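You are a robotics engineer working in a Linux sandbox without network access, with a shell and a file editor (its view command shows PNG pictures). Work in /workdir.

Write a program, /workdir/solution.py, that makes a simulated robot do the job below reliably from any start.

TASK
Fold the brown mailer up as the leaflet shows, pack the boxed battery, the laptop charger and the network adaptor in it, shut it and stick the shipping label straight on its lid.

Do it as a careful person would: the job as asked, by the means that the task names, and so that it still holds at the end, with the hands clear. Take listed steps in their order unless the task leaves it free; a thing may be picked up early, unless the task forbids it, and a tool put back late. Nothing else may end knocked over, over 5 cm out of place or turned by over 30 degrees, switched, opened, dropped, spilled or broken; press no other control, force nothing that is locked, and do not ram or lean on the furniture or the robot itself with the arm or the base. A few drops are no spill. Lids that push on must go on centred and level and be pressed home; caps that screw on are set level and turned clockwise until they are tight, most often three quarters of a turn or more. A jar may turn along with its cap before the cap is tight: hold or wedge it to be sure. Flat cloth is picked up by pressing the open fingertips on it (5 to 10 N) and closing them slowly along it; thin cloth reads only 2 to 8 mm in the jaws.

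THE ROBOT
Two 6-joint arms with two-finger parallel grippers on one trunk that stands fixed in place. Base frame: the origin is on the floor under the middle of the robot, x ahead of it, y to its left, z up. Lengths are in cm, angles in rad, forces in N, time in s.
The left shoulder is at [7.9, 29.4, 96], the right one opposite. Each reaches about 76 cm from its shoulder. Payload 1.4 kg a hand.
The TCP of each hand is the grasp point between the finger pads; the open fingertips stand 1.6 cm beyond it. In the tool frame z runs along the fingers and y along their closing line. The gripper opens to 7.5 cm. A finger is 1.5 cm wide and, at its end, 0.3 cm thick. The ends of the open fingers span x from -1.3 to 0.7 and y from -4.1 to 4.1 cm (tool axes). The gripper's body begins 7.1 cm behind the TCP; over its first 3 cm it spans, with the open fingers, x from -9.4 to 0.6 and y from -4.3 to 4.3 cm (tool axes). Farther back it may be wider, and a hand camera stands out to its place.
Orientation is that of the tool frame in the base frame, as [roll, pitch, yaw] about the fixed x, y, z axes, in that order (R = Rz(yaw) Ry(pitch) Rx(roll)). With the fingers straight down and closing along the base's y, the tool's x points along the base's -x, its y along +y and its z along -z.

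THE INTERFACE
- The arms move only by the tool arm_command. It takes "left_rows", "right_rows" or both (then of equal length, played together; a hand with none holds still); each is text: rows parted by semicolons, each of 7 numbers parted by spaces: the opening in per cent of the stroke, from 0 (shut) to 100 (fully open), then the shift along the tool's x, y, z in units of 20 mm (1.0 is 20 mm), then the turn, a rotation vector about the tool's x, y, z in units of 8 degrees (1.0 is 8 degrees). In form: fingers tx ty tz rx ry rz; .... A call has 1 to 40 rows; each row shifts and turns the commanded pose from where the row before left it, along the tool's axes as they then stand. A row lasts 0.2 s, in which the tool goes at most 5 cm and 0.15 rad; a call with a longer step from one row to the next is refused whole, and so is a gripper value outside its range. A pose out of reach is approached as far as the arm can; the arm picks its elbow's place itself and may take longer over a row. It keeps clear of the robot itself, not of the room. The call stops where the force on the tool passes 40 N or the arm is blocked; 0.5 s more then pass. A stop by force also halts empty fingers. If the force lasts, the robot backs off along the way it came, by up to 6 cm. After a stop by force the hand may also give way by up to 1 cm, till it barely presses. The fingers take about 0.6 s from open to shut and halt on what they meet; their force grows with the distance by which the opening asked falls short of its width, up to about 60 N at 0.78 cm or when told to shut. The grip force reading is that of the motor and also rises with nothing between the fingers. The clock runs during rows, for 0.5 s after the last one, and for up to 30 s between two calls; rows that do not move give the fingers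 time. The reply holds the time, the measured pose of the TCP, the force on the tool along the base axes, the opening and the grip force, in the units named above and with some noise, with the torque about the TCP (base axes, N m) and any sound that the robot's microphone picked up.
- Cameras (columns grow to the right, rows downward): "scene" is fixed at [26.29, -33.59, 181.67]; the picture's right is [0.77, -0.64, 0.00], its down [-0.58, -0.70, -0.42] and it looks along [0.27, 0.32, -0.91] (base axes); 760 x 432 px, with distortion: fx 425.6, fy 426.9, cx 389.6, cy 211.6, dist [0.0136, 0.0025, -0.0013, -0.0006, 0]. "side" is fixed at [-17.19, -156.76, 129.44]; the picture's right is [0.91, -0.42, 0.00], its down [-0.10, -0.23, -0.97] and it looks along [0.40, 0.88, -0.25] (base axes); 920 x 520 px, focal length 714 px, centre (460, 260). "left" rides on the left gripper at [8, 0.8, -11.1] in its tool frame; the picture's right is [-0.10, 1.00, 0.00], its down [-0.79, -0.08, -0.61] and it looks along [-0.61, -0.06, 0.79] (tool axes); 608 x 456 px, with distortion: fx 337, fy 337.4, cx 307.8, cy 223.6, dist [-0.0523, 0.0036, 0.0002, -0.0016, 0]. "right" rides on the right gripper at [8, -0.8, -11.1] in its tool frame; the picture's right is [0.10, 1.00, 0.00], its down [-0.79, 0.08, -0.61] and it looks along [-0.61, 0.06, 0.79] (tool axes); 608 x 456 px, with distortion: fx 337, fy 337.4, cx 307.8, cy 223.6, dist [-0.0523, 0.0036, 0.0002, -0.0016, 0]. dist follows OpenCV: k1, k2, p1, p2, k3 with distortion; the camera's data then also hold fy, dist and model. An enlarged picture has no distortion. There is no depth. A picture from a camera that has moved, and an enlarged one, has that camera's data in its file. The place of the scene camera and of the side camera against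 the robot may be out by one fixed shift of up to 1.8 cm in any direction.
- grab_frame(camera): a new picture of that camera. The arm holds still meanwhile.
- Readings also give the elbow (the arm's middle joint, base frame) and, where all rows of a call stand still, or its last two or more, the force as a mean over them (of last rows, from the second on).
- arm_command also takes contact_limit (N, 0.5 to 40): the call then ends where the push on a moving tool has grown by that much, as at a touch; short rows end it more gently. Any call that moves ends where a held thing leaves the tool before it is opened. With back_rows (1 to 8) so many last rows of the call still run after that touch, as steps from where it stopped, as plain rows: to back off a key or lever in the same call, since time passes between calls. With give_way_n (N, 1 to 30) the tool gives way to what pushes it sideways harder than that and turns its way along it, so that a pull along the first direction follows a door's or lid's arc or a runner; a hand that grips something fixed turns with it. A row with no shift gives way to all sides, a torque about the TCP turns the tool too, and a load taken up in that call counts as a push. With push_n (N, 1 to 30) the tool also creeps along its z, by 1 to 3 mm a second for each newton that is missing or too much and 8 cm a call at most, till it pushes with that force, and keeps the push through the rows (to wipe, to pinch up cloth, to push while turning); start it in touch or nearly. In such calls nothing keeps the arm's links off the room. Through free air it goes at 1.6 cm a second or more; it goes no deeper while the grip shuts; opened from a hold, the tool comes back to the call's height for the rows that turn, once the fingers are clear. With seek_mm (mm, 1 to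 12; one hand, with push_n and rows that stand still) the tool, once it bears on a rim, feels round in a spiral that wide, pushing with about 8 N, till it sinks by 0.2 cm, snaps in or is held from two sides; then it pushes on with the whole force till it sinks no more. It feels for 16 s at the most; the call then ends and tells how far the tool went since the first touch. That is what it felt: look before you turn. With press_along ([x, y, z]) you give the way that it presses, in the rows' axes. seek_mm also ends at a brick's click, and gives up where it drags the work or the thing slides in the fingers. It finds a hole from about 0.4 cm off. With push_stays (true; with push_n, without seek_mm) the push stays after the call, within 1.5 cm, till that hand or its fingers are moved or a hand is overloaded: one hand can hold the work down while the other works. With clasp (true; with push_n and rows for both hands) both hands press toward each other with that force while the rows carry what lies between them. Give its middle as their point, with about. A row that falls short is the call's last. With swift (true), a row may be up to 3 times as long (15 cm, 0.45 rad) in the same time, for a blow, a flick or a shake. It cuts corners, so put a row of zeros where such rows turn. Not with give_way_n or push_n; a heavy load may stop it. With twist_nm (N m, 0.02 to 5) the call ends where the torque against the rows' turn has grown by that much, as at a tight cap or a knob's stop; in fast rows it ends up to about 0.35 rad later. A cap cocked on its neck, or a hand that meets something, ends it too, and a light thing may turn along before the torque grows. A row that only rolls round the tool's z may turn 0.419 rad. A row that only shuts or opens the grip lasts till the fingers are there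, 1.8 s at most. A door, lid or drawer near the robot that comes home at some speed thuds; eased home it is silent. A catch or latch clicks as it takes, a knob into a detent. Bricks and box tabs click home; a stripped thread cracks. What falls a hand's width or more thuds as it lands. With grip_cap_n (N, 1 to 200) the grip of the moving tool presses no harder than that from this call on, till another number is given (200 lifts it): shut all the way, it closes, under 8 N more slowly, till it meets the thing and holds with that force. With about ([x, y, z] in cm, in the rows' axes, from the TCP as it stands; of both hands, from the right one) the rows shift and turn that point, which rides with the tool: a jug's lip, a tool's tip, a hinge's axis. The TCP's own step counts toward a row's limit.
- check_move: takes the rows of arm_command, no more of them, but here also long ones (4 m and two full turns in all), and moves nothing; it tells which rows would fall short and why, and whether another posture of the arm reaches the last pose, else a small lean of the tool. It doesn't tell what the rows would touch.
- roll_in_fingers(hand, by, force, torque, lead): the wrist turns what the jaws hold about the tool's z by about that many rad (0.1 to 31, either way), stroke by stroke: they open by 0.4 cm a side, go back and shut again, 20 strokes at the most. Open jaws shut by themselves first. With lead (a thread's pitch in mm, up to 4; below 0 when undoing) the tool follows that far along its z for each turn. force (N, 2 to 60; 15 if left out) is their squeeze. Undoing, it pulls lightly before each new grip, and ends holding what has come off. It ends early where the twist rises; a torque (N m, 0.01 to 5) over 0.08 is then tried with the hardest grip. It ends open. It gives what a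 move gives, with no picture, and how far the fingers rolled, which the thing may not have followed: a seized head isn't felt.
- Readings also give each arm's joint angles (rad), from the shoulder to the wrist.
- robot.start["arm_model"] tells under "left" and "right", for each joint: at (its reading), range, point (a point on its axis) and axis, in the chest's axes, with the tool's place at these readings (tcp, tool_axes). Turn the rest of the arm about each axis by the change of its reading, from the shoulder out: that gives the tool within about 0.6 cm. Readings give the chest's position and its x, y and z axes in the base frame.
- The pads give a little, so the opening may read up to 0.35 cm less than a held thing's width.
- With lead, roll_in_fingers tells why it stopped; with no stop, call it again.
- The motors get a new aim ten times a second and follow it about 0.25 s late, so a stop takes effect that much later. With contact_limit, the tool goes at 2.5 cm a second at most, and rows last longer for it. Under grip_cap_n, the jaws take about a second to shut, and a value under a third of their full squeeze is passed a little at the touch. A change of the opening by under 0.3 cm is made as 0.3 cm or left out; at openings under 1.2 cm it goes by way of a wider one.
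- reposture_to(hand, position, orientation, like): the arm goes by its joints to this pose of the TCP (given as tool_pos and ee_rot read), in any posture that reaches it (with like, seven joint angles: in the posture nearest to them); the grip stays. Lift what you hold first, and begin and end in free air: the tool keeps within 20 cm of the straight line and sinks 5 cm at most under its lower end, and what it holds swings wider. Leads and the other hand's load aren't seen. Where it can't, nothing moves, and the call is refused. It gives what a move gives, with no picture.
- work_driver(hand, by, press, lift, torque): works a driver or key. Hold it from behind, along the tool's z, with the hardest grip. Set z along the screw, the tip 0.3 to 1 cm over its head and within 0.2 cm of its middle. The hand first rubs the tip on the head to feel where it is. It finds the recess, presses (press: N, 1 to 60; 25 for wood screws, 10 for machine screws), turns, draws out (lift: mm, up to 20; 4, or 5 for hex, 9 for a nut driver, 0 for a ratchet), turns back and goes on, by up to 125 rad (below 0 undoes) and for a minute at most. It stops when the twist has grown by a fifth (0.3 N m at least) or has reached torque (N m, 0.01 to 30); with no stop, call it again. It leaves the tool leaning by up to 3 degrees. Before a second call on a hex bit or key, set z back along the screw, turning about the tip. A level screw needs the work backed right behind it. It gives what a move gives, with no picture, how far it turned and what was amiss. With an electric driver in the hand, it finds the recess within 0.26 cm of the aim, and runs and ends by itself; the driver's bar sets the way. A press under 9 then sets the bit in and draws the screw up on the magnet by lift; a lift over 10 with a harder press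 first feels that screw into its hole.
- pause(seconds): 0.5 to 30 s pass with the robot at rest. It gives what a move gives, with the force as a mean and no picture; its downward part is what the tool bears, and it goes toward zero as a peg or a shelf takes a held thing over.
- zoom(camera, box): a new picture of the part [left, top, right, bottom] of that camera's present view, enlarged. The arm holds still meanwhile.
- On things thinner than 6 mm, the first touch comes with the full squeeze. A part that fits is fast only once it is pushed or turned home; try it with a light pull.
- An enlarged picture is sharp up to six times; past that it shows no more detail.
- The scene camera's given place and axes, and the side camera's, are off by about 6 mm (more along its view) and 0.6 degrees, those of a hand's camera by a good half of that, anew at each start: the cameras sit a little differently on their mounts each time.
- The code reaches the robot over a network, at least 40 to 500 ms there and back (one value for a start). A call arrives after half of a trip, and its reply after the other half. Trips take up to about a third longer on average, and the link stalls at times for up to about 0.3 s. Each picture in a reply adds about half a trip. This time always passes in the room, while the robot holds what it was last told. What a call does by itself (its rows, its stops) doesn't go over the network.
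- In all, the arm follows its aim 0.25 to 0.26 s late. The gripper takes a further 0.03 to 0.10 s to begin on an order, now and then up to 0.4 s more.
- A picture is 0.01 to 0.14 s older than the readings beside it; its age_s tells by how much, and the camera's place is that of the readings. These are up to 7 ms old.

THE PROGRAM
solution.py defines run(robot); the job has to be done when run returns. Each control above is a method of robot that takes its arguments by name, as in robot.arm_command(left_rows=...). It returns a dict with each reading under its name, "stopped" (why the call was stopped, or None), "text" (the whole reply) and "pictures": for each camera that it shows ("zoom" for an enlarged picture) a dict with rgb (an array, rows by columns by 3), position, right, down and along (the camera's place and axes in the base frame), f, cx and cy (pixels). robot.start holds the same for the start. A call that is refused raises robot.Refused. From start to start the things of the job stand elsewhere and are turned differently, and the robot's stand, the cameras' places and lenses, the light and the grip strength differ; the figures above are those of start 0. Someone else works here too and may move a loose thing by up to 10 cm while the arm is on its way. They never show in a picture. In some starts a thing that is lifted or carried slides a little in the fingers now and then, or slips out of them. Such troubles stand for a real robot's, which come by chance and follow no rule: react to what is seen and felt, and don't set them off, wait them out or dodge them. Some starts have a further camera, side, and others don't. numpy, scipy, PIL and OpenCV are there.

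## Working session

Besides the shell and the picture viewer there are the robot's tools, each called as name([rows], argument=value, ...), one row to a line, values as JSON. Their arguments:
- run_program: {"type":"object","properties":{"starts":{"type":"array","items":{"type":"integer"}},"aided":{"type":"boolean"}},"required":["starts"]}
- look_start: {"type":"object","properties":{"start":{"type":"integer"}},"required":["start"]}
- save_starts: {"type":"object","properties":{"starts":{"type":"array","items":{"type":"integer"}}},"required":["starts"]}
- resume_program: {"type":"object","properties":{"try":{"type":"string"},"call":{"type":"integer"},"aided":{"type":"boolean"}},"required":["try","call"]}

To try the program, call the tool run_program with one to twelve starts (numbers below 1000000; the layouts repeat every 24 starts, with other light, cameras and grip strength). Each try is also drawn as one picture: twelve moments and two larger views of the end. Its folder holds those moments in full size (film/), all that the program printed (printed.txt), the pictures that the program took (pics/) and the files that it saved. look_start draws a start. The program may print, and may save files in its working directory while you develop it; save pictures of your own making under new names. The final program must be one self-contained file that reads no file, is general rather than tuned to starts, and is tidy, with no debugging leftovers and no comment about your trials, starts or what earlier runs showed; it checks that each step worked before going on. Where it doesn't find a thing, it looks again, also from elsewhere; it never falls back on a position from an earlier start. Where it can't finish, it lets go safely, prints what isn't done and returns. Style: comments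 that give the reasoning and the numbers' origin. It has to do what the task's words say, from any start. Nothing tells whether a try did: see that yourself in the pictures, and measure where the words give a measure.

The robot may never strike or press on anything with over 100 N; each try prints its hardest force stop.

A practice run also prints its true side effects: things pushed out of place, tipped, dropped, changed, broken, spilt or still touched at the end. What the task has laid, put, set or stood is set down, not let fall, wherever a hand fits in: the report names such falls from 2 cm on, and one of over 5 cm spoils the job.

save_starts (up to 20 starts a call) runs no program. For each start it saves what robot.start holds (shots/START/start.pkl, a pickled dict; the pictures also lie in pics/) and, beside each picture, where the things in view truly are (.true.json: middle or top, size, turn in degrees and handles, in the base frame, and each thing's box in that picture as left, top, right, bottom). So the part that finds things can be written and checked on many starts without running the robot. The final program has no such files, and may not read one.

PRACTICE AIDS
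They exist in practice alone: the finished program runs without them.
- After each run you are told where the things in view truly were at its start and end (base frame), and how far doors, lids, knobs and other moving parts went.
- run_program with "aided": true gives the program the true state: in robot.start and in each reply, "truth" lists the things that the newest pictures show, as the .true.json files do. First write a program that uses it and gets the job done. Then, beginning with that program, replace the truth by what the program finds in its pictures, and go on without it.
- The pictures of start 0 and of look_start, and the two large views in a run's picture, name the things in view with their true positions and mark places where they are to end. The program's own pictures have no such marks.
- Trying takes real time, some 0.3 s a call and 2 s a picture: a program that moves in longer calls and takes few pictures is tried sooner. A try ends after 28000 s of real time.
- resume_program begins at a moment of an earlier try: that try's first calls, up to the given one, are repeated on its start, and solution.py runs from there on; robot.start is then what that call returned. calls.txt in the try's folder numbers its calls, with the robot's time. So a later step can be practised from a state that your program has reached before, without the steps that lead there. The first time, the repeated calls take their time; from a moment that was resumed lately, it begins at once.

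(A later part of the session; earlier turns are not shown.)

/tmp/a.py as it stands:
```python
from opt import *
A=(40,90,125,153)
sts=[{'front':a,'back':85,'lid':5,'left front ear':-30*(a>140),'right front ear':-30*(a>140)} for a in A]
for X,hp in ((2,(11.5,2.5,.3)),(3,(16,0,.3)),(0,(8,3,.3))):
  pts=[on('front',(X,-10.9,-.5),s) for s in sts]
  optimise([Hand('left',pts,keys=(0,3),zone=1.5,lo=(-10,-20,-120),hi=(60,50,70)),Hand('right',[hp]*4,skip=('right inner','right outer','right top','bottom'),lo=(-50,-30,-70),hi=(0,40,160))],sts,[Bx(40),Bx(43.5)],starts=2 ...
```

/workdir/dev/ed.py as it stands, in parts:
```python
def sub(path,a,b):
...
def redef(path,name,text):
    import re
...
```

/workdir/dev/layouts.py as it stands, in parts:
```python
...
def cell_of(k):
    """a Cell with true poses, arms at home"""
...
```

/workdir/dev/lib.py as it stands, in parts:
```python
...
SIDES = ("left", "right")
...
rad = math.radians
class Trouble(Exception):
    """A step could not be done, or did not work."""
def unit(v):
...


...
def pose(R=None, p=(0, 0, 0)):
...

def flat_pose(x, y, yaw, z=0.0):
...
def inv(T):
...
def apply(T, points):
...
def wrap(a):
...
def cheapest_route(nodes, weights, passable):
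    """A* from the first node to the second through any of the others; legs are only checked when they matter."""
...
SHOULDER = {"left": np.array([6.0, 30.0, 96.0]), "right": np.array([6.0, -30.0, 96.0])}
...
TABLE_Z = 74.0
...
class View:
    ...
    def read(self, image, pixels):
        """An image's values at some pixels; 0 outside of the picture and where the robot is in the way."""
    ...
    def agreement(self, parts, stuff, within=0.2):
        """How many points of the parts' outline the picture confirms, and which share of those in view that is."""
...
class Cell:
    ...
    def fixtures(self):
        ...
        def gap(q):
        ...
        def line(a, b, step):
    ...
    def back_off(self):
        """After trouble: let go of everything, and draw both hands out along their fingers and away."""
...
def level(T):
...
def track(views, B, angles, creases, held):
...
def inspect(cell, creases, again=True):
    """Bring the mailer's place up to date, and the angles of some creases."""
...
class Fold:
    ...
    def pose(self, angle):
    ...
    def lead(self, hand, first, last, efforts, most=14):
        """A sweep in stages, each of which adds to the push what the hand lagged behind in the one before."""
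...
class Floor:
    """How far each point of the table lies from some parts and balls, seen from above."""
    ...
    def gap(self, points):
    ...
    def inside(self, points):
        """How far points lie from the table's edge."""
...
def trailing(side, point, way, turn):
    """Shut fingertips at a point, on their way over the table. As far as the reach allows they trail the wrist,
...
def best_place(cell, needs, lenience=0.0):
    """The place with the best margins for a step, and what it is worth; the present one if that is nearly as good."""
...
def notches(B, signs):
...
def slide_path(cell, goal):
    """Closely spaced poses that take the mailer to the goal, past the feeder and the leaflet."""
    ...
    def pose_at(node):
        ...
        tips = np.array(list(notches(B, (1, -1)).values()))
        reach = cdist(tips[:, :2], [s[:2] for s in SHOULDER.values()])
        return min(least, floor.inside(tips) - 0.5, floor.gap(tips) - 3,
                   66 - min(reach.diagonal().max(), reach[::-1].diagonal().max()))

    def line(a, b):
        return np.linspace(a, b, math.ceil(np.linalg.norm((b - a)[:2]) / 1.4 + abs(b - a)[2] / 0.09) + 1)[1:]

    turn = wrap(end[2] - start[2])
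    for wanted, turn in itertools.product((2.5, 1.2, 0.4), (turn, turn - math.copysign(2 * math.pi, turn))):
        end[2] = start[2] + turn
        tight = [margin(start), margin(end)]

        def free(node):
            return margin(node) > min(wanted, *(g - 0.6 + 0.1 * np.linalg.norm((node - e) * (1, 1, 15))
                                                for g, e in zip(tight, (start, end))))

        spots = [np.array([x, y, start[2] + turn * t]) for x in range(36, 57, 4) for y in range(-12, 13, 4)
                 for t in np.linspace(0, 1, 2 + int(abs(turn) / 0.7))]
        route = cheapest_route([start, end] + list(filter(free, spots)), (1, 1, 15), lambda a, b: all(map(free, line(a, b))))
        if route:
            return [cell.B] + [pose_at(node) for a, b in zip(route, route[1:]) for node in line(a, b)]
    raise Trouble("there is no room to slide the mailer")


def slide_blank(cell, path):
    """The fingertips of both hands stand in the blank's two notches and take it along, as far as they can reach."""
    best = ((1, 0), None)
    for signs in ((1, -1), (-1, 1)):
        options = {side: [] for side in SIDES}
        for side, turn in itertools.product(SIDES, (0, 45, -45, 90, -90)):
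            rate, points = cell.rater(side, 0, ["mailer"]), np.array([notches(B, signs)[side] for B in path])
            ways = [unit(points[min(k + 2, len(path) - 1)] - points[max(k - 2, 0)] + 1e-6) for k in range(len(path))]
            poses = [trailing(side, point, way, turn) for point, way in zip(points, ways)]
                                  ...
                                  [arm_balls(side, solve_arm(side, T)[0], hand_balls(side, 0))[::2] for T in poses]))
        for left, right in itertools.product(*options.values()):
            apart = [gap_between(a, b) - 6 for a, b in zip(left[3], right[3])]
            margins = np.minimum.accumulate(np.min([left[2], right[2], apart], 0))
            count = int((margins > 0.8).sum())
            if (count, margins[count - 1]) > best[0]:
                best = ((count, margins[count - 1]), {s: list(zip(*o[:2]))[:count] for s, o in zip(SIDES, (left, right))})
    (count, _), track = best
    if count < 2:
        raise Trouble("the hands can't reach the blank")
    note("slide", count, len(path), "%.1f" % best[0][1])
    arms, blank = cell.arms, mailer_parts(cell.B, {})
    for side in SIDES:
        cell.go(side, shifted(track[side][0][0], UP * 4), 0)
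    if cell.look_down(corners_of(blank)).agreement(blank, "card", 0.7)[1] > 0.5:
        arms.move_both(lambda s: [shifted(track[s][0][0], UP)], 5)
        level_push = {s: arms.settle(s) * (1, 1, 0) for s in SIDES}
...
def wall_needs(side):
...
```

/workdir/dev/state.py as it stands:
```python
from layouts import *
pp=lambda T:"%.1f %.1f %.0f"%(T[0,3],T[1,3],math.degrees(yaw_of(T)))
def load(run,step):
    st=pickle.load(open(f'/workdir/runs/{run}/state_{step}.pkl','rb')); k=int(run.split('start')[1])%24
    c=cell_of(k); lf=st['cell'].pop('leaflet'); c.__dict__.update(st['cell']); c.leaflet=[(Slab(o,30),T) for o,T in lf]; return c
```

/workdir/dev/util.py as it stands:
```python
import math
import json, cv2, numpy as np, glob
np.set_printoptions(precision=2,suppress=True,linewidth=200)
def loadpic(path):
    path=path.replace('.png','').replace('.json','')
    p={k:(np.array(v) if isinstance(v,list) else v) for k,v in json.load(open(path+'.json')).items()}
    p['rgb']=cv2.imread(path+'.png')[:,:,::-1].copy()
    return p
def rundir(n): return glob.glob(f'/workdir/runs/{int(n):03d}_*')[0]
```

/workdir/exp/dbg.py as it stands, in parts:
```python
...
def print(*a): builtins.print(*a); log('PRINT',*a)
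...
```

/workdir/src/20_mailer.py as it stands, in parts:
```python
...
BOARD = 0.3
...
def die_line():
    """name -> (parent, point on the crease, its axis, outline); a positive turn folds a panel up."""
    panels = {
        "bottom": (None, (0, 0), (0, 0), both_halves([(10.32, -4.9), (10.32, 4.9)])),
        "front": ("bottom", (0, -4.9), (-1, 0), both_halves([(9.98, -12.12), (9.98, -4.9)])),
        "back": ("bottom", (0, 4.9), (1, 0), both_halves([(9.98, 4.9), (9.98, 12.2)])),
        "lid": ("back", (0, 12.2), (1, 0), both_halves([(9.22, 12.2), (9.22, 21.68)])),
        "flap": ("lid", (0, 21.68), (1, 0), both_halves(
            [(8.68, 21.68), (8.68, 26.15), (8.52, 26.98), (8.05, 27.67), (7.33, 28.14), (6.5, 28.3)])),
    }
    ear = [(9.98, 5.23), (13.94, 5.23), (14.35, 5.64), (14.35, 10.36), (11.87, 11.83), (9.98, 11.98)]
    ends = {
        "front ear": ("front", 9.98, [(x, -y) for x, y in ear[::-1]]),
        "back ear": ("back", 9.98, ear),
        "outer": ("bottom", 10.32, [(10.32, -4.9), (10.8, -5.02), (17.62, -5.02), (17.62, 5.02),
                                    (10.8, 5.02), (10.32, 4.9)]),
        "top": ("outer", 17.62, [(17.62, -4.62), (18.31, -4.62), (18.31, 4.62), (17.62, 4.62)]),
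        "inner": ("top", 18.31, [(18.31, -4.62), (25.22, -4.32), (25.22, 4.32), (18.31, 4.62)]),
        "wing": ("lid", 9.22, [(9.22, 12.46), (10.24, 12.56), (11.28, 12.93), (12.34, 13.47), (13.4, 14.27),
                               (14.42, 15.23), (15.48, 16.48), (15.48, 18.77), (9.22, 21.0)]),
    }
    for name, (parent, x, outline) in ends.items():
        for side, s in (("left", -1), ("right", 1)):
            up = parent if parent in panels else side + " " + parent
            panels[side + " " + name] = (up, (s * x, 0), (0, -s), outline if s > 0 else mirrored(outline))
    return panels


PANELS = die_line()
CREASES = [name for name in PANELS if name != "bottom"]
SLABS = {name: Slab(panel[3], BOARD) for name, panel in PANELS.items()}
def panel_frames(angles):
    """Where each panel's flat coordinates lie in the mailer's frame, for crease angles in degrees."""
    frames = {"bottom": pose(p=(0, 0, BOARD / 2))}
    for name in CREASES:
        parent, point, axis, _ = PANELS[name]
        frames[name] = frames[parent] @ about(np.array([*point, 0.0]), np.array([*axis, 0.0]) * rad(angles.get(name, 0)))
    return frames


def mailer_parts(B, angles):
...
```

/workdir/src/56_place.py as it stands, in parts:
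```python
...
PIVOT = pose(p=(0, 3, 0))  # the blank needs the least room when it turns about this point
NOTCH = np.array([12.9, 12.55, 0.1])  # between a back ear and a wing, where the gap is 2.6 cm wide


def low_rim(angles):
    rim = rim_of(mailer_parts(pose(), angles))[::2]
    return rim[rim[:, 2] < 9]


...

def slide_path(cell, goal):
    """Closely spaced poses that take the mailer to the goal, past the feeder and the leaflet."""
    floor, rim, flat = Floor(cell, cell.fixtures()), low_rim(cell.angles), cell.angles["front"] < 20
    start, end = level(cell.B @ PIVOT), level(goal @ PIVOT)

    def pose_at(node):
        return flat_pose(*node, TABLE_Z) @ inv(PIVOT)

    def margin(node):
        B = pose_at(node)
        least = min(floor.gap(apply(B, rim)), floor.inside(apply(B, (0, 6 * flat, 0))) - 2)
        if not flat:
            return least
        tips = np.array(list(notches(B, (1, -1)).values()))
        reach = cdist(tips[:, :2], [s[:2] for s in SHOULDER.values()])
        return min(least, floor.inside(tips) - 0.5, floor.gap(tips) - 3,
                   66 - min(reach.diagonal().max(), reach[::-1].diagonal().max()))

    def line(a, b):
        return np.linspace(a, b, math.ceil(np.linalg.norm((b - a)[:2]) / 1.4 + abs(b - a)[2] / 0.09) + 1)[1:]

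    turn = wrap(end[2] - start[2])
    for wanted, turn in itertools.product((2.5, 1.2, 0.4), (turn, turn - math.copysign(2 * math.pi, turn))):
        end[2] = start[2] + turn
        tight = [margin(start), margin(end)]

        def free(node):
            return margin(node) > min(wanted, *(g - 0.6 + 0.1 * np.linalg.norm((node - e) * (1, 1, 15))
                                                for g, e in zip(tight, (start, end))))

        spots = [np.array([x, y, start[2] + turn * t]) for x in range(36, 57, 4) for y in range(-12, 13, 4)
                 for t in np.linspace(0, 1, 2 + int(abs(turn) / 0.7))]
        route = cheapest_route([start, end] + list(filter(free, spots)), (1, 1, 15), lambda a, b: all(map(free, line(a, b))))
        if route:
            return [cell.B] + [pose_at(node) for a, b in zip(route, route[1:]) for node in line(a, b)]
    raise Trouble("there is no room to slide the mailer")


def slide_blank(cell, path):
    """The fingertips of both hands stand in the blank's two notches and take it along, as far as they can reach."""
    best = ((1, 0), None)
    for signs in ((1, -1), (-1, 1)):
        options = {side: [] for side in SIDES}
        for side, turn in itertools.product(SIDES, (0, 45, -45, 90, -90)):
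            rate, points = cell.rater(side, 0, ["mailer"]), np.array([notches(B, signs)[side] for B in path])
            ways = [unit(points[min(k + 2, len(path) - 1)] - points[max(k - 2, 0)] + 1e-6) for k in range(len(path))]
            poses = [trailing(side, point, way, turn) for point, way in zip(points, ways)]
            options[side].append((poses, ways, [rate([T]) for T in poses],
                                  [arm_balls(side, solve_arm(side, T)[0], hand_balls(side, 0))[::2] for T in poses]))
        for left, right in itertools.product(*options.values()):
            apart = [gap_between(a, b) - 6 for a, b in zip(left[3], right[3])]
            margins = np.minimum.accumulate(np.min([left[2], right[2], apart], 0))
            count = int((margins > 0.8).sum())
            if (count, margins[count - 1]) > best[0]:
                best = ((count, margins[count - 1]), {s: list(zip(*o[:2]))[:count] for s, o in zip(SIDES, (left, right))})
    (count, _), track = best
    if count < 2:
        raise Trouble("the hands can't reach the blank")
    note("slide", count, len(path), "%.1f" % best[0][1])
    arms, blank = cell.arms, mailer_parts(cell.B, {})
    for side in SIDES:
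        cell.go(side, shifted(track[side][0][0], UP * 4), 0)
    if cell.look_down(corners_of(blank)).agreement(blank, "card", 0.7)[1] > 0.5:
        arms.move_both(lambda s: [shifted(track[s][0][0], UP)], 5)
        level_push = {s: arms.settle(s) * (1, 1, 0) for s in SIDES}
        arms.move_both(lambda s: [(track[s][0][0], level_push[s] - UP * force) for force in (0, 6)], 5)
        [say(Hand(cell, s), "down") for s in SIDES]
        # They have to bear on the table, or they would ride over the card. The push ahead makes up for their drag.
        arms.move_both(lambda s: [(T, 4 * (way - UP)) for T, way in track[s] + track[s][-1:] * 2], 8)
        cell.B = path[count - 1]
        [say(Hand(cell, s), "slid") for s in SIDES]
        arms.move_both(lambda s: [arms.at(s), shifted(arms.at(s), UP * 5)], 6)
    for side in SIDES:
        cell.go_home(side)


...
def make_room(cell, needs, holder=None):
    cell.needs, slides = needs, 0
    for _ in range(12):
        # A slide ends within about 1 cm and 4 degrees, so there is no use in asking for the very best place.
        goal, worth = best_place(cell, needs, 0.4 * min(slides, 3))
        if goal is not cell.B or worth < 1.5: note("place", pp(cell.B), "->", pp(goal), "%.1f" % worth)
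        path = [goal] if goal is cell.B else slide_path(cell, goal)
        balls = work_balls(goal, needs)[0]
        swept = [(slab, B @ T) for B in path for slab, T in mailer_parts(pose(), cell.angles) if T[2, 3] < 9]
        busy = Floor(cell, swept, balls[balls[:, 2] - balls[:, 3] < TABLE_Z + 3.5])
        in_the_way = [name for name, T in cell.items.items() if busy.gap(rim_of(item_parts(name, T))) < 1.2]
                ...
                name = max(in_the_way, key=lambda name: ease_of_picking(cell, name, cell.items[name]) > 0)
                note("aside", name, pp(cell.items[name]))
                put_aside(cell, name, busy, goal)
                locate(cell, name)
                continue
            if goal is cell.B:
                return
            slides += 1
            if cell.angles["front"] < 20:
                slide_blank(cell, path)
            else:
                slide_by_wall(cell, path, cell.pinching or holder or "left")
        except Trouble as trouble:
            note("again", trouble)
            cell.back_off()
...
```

```bash
cd /workdir; grep -n -A24 "def cheapest_route" src/10_geom.py; cat dev/layouts.py; cat dev/ed.py; grep -n "SHOULDER =" src/*.py
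```

```text
93:def cheapest_route(nodes, weights, passable):
94-    """A* from the first node to the second through any of the others; legs are only checked when they matter."""
95-    cost = cdist(np.multiply(nodes, weights), np.multiply(nodes, weights))
96-    heap, reached = [(0.0, 0.0, [0])], set()
97-    while heap:
98-        _, spent, route = heapq.heappop(heap)
99-        i = route[-1]
100-        if i in reached or (i and not passable(nodes[route[-2]], nodes[i])):
101-            continue
102-        if i == 1:
103-            return [nodes[j] for j in route]
104-        reached.add(i)
105-        for j in set(range(len(nodes))) - reached:
106-            heapq.heappush(heap, (spent + cost[i, j] + cost[j, 1], spent + cost[i, j] + 1, route + [j]))
107-    return None
108-
109-
110-def adjust(residuals, x, prior, sigma, scale, rounds=3):
111-    """Robust Gauss-Newton fit with Gaussian priors; gives the values and their standard deviations."""
112-    for _ in range(rounds):
113-        r = residuals(x)
114-        J = np.column_stack([(residuals(x + d) - r) * 1e3 for d in np.diag(sigma) * 1e-3])
115-        # Neighbours along an edge share their errors, so each point counts as being three times as noisy.
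116-        w = 1 / (1 + (r / scale) ** 2) / (3 * scale) ** 2
117-        A = J.T @ (J * w[:, None]) + np.eye(len(x))
from util import *; from lib import *; import pickle
def truths(k):
    T={}
    for c in ('scene','side','left','right'):
        for t in json.load(open(f'/workdir/shots/{k}/pics/000_{c}.true.json'))['things']: T.setdefault(t['name'],t)
    return T
class F: pass
def cell_of(k):
    """a Cell with true poses, arms at home"""
    r=F(); r.start=pickle.load(open(f'/workdir/shots/{k}/start.pkl','rb')); r.grab_frame=lambda camera:r.start
    c=Cell(r); v=c.look_down(); find_table(c,v); T=truths(k); P=lambda n,z=74.: flat_pose(*T[n]['centre'][:2],rad(T[n]['yaw']),z)
    c.B=P('brown mailer'); c.label=P('shipping label',LABEL_Z)
    c.items={a:P(b) for a,b in (('battery','boxed battery'),('charger','laptop charger'),('adaptor','network adaptor')) if b in T}
    c.v=v; return c
S=3.0
px=lambda P: np.round(np.stack([(66-P[...,1])*S,(100-P[...,0])*S],-1)).astype(np.int32)
def canvas(c,k):
    im=np.full((int(92*S),int(132*S),3),255,np.uint8); x0,x1,y0,y1=c.table
    cv2.fillConvexPoly(im,px(np.array([(x0,y0),(x1,y0),(x1,y1),(x0,y1)])),(235,215,195))
    for x in range(20,100,10): cv2.line(im,tuple(px(np.array([x,66]))),tuple(px(np.array([x,-66]))),(200,200,200),1)
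    for y in range(-60,61,20): cv2.line(im,tuple(px(np.array([0,y]))),tuple(px(np.array([100,y]))),(200,200,200),1)
    for s in SIDES: cv2.circle(im,tuple(px(SHOULDER[s])),int(49*S),(0,160,0),1)
    cv2.putText(im,str(k),(5,20),0,.7,(0,0,0),2); return im
def draw(im,parts,col,fill=True):
    for s,T in parts:
        o=px(apply(T,np.c_[s.outline,np.zeros(len(s.outline))]))
        cv2.fillConvexPoly(im,o,col) if fill else cv2.polylines(im,[o],True,col,1)
def scene(c,k):
    im=canvas(c,k); draw(im,mailer_parts(c.B,{}),(90,150,200)); draw(im,c.leaflet,(160,160,160)); draw(im,feeder_parts(c.label)[:1],(40,40,40)); draw(im,feeder_parts(c.label)[1:],(255,255,255))
    for n,T in c.items.items(): draw(im,item_parts(n,T),{'battery':(255,80,0),'charger':(0,0,0),'adaptor':(0,0,255)}[n])
    return im
def sheet(ims,name,cols=4):
    while len(ims)%cols: ims.append(ims[0]*0)
    cv2.imwrite(f'/workdir/pics/{name}.png',np.vstack([np.hstack(ims[i:i+cols]) for i in range(0,len(ims),cols)]))
if __name__=='__main__':
    sheet([scene(cell_of(k),k) for k in range(24)],'lay')
def sub(path,a,b):
    path='/workdir/'+path; s=open(path).read(); assert s.count(a)==1,(path,s.count(a),a); open(path,'w').write(s.replace(a,b))
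def redef(path,name,text):
    import re
    path='/workdir/'+path; s=open(path).read(); m=re.search(r'^def %s\(.*?(?=^\S|\Z)'%name,s,re.S|re.M) if False else None
    i=s.index('def %s('%name); j=re.search(r'\n\n\n(?=\S)|\Z',s[i:]).start()+i
    open(path,'w').write(s[:i]+text.strip('\n')+(s[j:] if j<len(s) else '\n'))
src/10_geom.py:169:SHOULDER = {"left": np.array([6.0, 30.0, 96.0]), "right": np.array([6.0, -30.0, 96.0])}
```

```bash
cd /workdir; cat > /tmp/e.py <<'EOF'
from ed import *
sub('src/56_place.py','''    turn = wrap(end[2] - start[2])
    for wanted, turn in itertools.product((2.5, 1.2, 0.4), (turn, turn - math.copysign(2 * math.pi, turn))):
''','''    def lead(a, b):
        """The sine of the angle by which the fingers would be ahead of their wrists, for want of reach."""
        def worst(signs):
            tips = [notches(pose_at(node), signs) for node in (a, *line(a, b))]
            ways = [(s, q[s], unit(q[s] - p[s] + 1e-6)) for p, q in zip(tips, tips[1:]) for s in SIDES]
            return max((trailing(side, point, way, 0)[:3, 2] @ way for side, point, way in ways), default=0)
        return min(worst((1, -1)), worst((-1, 1))) if flat else 0

    turn = wrap(end[2] - start[2])
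    for (wanted, most), turn in itertools.product(((2.5, 0.2), (1.2, 0.2), (1.2, 0.3), (1.2, 1), (0.4, 1)),
                                                  (turn, turn - math.copysign(2 * math.pi, turn))):
''')
sub('src/56_place.py','''        route = cheapest_route([start, end] + list(filter(free, spots)), (1, 1, 15), lambda a, b: all(map(free, line(a, b))))
''','''        route = cheapest_route([start, end] + list(filter(free, spots)), (1, 1, 15),
                               lambda a, b: all(map(free, line(a, b))) and lead(a, b) < most)
''')
EOF
cd dev; PYTHONPATH=. python3 /tmp/e.py; cd ..; python3 build.py exp/dbg.py exp/trk.py exp/a.py; cat > /tmp/t.py <<'EOF'
from state import *
import lib,time
src=open('/workdir/src/56_place.py').read(); body=src[src.index('def slide_blank'):src.index('    if count < 2:')]+'    return count,track\n'
ns=dict(vars(lib)); exec(body,ns)
for k in map(int,sys.argv[1:]):
    c=cell_of(k); c.items={}; t=time.time(); out=[]
    side=max(SIDES,key=lambda s:best_place(c,wall_needs(s))[1]); goal=best_place(c,wall_needs(side))[0]; b0=pp(c.B)
    for i in range(8):
        if goal is c.B: break
        path=slide_path(c,goal); count,track=ns['slide_blank'](c,path)
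        if count<2: out.append('STUCK'); break
        out.append('%d/%d:%.2f'%(count,len(path),max(T[:3,2]@w for s in SIDES for T,w in track[s]))); c.B=path[count-1]
        if count==len(path): break
    print(k,b0,'->',pp(goal),side[0],*out,'t%.0f'%(time.time()-t),flush=True)
EOF
(dev/py /tmp/t.py 0 1 2 3 4 5 6 7 8 9 10 11 > /tmp/a.txt 2>&1 &) ; timeout 500 dev/py /tmp/t.py 12 13 14 15 16 17 18 19 20 21 22 23; cat /tmp/a.txt
```

```text
Traceback (most recent call last):
  File "/tmp/t.py", line 5, in <module>
    for k in map(int,sys.argv[1:]):
                     ^^^
NameError: name 'sys' is not defined. Did you forget to import 'sys'?Traceback (most recent call last):
  File "/tmp/t.py", line 5, in <module>
    for k in map(int,sys.argv[1:]):
                     ^^^
NameError: name 'sys' is not defined. Did you forget to import 'sys'?
```

```bash
cd /workdir; sed -i 's/import lib,time/import lib,time,sys/' /tmp/t.py; cat dev/py; (dev/py /tmp/t.py 0 1 2 3 4 5 6 7 8 9 10 11 > /tmp/a.txt 2>&1 &) ; timeout 550 dev/py /tmp/t.py 12 13 14 15 16 17 18 19 20 21 22 23; cat /tmp/a.txt
```

```text
#!/bin/bash
OMP_NUM_THREADS=1 OPENBLAS_NUM_THREADS=1 PYTHONPATH=/workdir/dev:$PYTHONPATH exec python3 "$@"
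12 52.2 8.5 109 -> 40.5 0.0 -89 r 29/55:0.34 5/27:0.42 STUCK t3
13 37.6 -9.6 -78 -> 42.0 -5.0 -96 r 11/11:0.13 t1
14 47.6 2.0 -120 -> 40.5 0.0 -89 l 12/12:0.04 t2
15 50.8 15.6 54 -> 42.0 5.0 -96 r 28/43:0.28 16/16:0.14 t3
16 39.0 -3.7 -78 -> 42.0 -2.5 -96 r 9/9:0.21 t2
17 46.3 11.0 -131 -> 40.5 7.5 -89 r 13/13:0.21 t1
18 46.4 -21.0 -16 -> 42.0 -5.0 -103 r 15/83:-0.31 26/69:-0.31 16/38:-0.00 30/30:-0.04 t5
19 49.2 0.9 122 -> 40.5 0.0 -75 l 28/49:0.32 22/22:0.15 t2
20 36.9 -7.4 -110 -> 43.5 0.0 -103 r 10/10:0.02 t2
21 43.4 -4.5 -93 -> 45.0 5.0 -96 r 9/9:-0.05 t1
22 36.0 -4.2 -111 -> 42.0 -7.5 -96 r 13/13:0.22 t1
23 36.4 -7.2 -80 -> 40.5 0.0 -89 r 9/9:-0.04 t2
0 46.5 -0.7 -62 -> 45.0 0.0 -82 l 6/6:0.17 t2
1 47.5 -4.1 -110 -> 40.5 0.0 -89 r 12/12:-0.26 t2
2 40.6 6.5 -86 -> 45.0 5.0 -96 r 8/8:0.29 t2
3 42.4 2.2 -100 -> 45.0 -2.5 -96 r 6/6:0.18 t2
4 45.3 2.2 -81 -> 40.5 0.0 -89 l 7/7:-0.31 t2
5 43.8 1.0 -82 -> 45.0 -2.5 -103 r 9/9:0.29 t3
6 43.8 8.6 -87 -> 42.0 0.0 -89 r 8/8:-0.23 t1
7 47.3 6.5 -113 -> 42.0 0.0 -89 l 11/11:-0.27 t1
8 31.4 4.0 -106 -> 39.0 0.0 -82 r 12/12:0.13 t1
9 45.6 6.7 -110 -> 40.5 0.0 -89 r 11/11:-0.31 t2
10 38.1 -4.1 -88 -> 42.0 0.0 -82 l 7/7:0.19 t2
11 40.3 -12.5 32 -> 42.0 0.0 -96 r 36/36:0.08 t2
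```

```bash
cd /workdir; cat > /tmp/e.py <<'EOF'
from ed import *
redef('src/56_place.py','slide_path','''
def slide_path(cell, goal):
    """Closely spaced poses that take the mailer to the goal, past the feeder and the leaflet."""
    floor, rim, flat = Floor(cell, cell.fixtures()), low_rim(cell.angles), lid_lies_flat(cell)
    start, end = level(cell.B @ PIVOT), level(goal @ PIVOT)

    def pose_at(node):
        return flat_pose(*node, TABLE_Z) @ inv(PIVOT)

    def reach(B, signs):
        return max(np.linalg.norm((tip - SHOULDER[side])[:2]) for side, tip in notches(B, signs).items())

    def margin(node):
        B = pose_at(node)
        least = min(floor.gap(apply(B, rim)), floor.inside(apply(B, (0, 6 * flat, 0))) - 2)
        if not flat:
            return least
        tips = np.array(list(notches(B, SIGNS[0]).values()))
        return min(least, floor.inside(tips) - 0.5, floor.gap(tips) - 3, 66 - min(reach(B, signs) for signs in SIGNS))

    def line(a, b):
        return np.linspace(a, b, math.ceil(np.linalg.norm((b - a)[:2]) / 1.4 + abs(b - a)[2] / 0.09) + 1)[1:]

    def lead(a, b):
        """The sine of the greatest angle by which a finger would be ahead of its wrist, for want of reach."""
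        poses, leads = [pose_at(node) for node in (a, *line(a, b))], [0]
        for A, B in zip(poses, poses[1:] * flat):
            signs = min(SIGNS, key=lambda signs: reach(B, signs))
            for side, tip in notches(B, signs).items():
                way = unit(tip - notches(A, signs)[side] + 1e-6)
                leads.append(trailing(side, tip, way, 0)[:3, 2] @ way)
        return max(leads)

    turn = wrap(end[2] - start[2])
    for wanted, turn, most in itertools.product((2.5, 1.2, 0.4), (turn, turn - math.copysign(2 * math.pi, turn)), (0.22, 0.3, 1)):
        end[2] = start[2] + turn
        tight = [margin(start), margin(end)]

        def free(node):
            return margin(node) > min(wanted, *(g - 0.6 + 0.1 * np.linalg.norm((node - e) * (1, 1, 15))
                                                for g, e in zip(tight, (start, end))))

        spots = [np.array([x, y, start[2] + turn * t]) for x in range(36, 57, 4) for y in range(-12, 13, 4)
                 for t in np.linspace(0, 1, 2 + int(abs(turn) / 0.7))]
        route = cheapest_route([start, end] + list(filter(free, spots)), (1, 1, 15),
                               lambda a, b: all(map(free, line(a, b))) and lead(a, b) < most)
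        if route:
            return [cell.B] + [pose_at(node) for a, b in zip(route, route[1:]) for node in line(a, b)]
    raise Trouble("there is no room to slide the mailer")
''')
sub('src/56_place.py','''def low_rim(angles):''','''def lid_lies_flat(cell):
    """Let go, the mailer rests on its lid, the heavier half, until the back wall stands at some 45 degrees."""
    return cell.angles["back"] < 45


def low_rim(angles):''')
sub('src/56_place.py','''where the gap is 2.6 cm wide
''','''where the gap is 2.6 cm wide
SIGNS = ((1, -1), (-1, 1))  # which of the two notches the left and the right hand take
''')
sub('src/56_place.py','for signs in ((1, -1), (-1, 1)):','for signs in SIGNS:')
EOF
cd dev; PYTHONPATH=. python3 /tmp/e.py; cd ..; python3 build.py exp/dbg.py exp/trk.py exp/a.py; timeout 550 dev/py /tmp/t.py 11 12 15 18 19 2 5 13 16 22
```

```text
11 40.3 -12.5 32 -> 42.0 0.0 -96 r 12/40:0.18 29/29:0.21 t3
12 52.2 8.5 109 -> 40.5 0.0 -89 r 18/54:0.35 10/37:0.12 28/28:0.13 t3
15 50.8 15.6 54 -> 42.0 5.0 -96 r 25/57:0.08 34/34:0.17 t4
18 46.4 -21.0 -16 -> 42.0 -5.0 -103 r 43/43:0.35 t2
19 49.2 0.9 122 -> 40.5 0.0 -75 l 22/51:0.10 22/22:0.21 t3
2 40.6 6.5 -86 -> 45.0 5.0 -96 r 9/9:0.29 t2
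5 43.8 1.0 -82 -> 45.0 -2.5 -103 r 18/18:0.37 t2
13 37.6 -9.6 -78 -> 42.0 -5.0 -96 r 11/11:0.13 t1
16 39.0 -3.7 -78 -> 42.0 -2.5 -96 r 11/11:0.14 t2
22 36.0 -4.2 -111 -> 42.0 -7.5 -96 r 10/10:0.21 t1
```

```bash
cd /workdir; for v in "0.3, 1" "0.26, 0.32, 1"; do sed -i -E "s/turn\)\), \([0-9., ]*\)\):/turn)), ($v)):/" src/56_place.py; python3 build.py exp/dbg.py exp/trk.py exp/a.py; timeout 550 dev/py /tmp/t.py 11 12 15 18 19 2 5; done
```

```text
11 40.3 -12.5 32 -> 42.0 0.0 -96 r 10/39:-0.06 28/28:0.23 t2
12 52.2 8.5 109 -> 40.5 0.0 -89 r 21/50:0.36 7/37:0.05 25/25:0.11 t3
15 50.8 15.6 54 -> 42.0 5.0 -96 r 29/46:0.25 18/18:0.15 t2
18 46.4 -21.0 -16 -> 42.0 -5.0 -103 r 43/43:0.35 t1
19 49.2 0.9 122 -> 40.5 0.0 -75 l 22/46:0.10 22/22:0.21 t3
2 40.6 6.5 -86 -> 45.0 5.0 -96 r 7/7:0.26 t2
5 43.8 1.0 -82 -> 45.0 -2.5 -103 r 9/9:0.29 t2
11 40.3 -12.5 32 -> 42.0 0.0 -96 r 10/39:-0.06 30/30:0.23 t2
12 52.2 8.5 109 -> 40.5 0.0 -89 r 18/53:0.35 9/36:0.11 25/25:0.11 t3
15 50.8 15.6 54 -> 42.0 5.0 -96 r 33/48:0.21 16/16:0.16 t2
18 46.4 -21.0 -16 -> 42.0 -5.0 -103 r 43/43:0.35 t1
19 49.2 0.9 122 -> 40.5 0.0 -75 l 22/46:0.10 22/22:0.21 t3
2 40.6 6.5 -86 -> 45.0 5.0 -96 r 8/8:0.30 t2
5 43.8 1.0 -82 -> 45.0 -2.5 -103 r 18/18:0.37 t2
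```

```bash
cd /workdir; sed -i -E "s/turn\)\), \([0-9., ]*\)\):/turn)), (MOST_LEAD, 1)):/" src/56_place.py; cat > /tmp/e.py <<'EOF'
from ed import *
P='src/56_place.py'
sub(P,'''the left and the right hand take
''','''the left and the right hand take
MOST_LEAD = 0.3  # a rubber fingertip that is pushed over the table digs in once it is 17 degrees ahead of its wrist
''')
sub(P,'''            count = int((margins > 0.8).sum())
''','''            # A short stroke can't build up much force, even if a finger digs in.
            leads = np.max([[T[:3, 2] @ way for T, way in zip(*option[:2])] for option in (left, right)], 0)
            count = int(min((margins > 0.8).sum(), max((np.maximum.accumulate(leads) < MOST_LEAD + 0.01).sum(), 5)))
''')
sub(P,'arms, blank = cell.arms, mailer_parts(cell.B, {})','arms, blank = cell.arms, mailer_parts(cell.B, cell.angles)')
sub(P,'agreement(blank, "card", 0.7)[1] > 0.5:','agreement(blank, "card", 0.7)[1] > 0.4:')
sub(P,'''        # They have to bear on the table''','''        cell.B = path[count // 2]  # the best guess, should the move be cut short
        # They have to bear on the table''')
sub(P,'''            if cell.angles["front"] < 20:
                slide_blank''','''            if lid_lies_flat(cell):
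                if any(cell.arms.push[side].any() for side in SIDES):
                    cell.back_off()
                    inspect(cell, [])
                slide_blank''')
sub(P,'for _ in range(12):','for _ in range(16):')
# tilt of the bottom
M='src/20_mailer.py'
sub(M,'''"bottom": (None, (0, 0), (0, 0), both''','''"bottom": (None, (0, 4.9), (-1, 0), both''')
sub(M,'''outline); a positive turn folds a panel up."""''','''outline); a positive turn folds a panel up.
    The bottom counts as hinged to the table, since it tips up about the back crease when the lid weighs it down."""''')
sub(M,'CREASES = [name for name in PANELS if name != "bottom"]','CREASES = list(PANELS)')
sub(M,'frames = {"bottom": pose(p=(0, 0, BOARD / 2))}','frames = {None: pose(p=(0, 0, BOARD / 2))}')
sub(M,'''rad(angles.get(name, 0)))
    return frames''','''rad(angles.get(name, 0)))
    del frames[None]
    return frames''')
EOF
cd dev; PYTHONPATH=. python3 /tmp/e.py; cd ..; python3 build.py exp/dbg.py exp/trk.py exp/a.py; timeout 550 dev/py /tmp/t.py 11 12 15 18 19 2 5; grep -n "CREASES\|inspect(" src/*.py | grep -v "^src/48"; sed -n 1,40p dev/trk_eval.py
```

```text
11 40.3 -12.5 32 -> 42.0 0.0 -96 r 10/39:-0.06 28/28:0.23 t2
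12 52.2 8.5 109 -> 40.5 0.0 -89 r 15/50:0.30 16/36:0.24 25/25:0.11 t3
15 50.8 15.6 54 -> 42.0 5.0 -96 r 29/46:0.25 18/18:0.15 t2
18 46.4 -21.0 -16 -> 42.0 -5.0 -103 r 40/43:0.26 4/4:0.35 t1
19 49.2 0.9 122 -> 40.5 0.0 -75 l 22/46:0.10 22/22:0.21 t3
2 40.6 6.5 -86 -> 45.0 5.0 -96 r 7/7:0.26 t2
5 43.8 1.0 -82 -> 45.0 -2.5 -103 r 9/9:0.29 t2
src/20_mailer.py:50:CREASES = list(PANELS)
src/20_mailer.py:57:    for name in CREASES:
src/40_cell.py:18:        self.B, self.angles = None, dict.fromkeys(CREASES, 0.0)
src/50_hand.py:163:          lambda: inspect(cell, [*least, *others]), 4)
src/56_place.py:182:                    inspect(cell, [])
src/56_place.py:191:        inspect(cell, [])
src/60_fold.py:208:        inspect(cell, ["front"] if cell.pinched == "front" else ["back", "lid"])
src/60_fold.py:366:        inspect(cell, ["back", *map(hand.own, ("outer",) if cell.arms.clicked else ("outer", "top", "inner"))])
src/65_pack.py:31:          lambda n: lean_lid_back(cell, hand, n), lambda: inspect(cell, ["back", "lid"]))
src/65_pack.py:86:    until(cell, "pack the " + name, lambda: name in cell.packed, attempt, lambda: inspect(cell, []), 8)
src/70_close.py:153:          lambda: inspect(cell, ["lid", "flap", "left wing", "right wing"]), 4)
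src/80_label.py:119:    inspect(cell, [])
import sys,time,os
from insdata import *; import lib
from multiprocessing import Pool
def sh(n): return ''.join(w[0] for w in n.split())+('l' if n=='flap' else '')
def one(f):
    d=load(f); t=time.process_time(); A0=dict(d['A0']); cr=d['creases']
    if os.environ.get('WRONG'):
        if not cr: return None
        for n in cr: A0[n]=0. if A0[n]>30 else 60.
    B,A=track(d['V'],d['B0'],A0,cr,d.get('held',d['pinching'] is not None)); e=inv(d['B'])@B; e=np.array([e[0,3],e[1,3],math.degrees(yaw_of(e))])
    fresh=[n for n in CREASES if n in d['A'] and (d['age'][n]<14 or n in('front','back'))]
    bad=['%s%s %.0f/%.0f(%.0f)'%('*'*(n in cr),sh(n),A[n],d['A'][n],A0[n]) for n in fresh if abs(A[n]-d['A'][n])>(7 if n in cr else 9)]
    parts=mailer_parts(B,A); ag=[v.agreement(parts,'brown',.5) for v in d['V']]
    return f,e,[(n,A[n]-d['A'][n]) for n in cr if n in fresh],'%s %d %s %s | ag %d %.2f | %.1fs'%(f[14:-4].replace('_start','.').replace('/ins',''),len(d['V']),e.round(1),' '.join(bad),ag[0][0],ag[0][1],time.process_time()-t),bool(bad) or abs(e[:2]).max()>.7 or abs(e[2])>2 or ag[0][1]<.6
if __name__=='__main__':
    R=[r for r in Pool(2).map(one,files(*sys.argv[1:])) if r]
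    for r in R:
        if r[4]: print(r[3])
    E=np.array([r[1] for r in R]); print(len(R),'rms',np.sqrt((E**2).mean(0)),'mean',E.mean(0))
    D={}
    for r in R:
        for n,x in r[2]: D.setdefault(n.split()[-1],[]).append(x)
    print(*['%s %.1f±%.1f'%(k,np.median(v),np.percentile(np.abs(v),80)) for k,v in D.items()])
```

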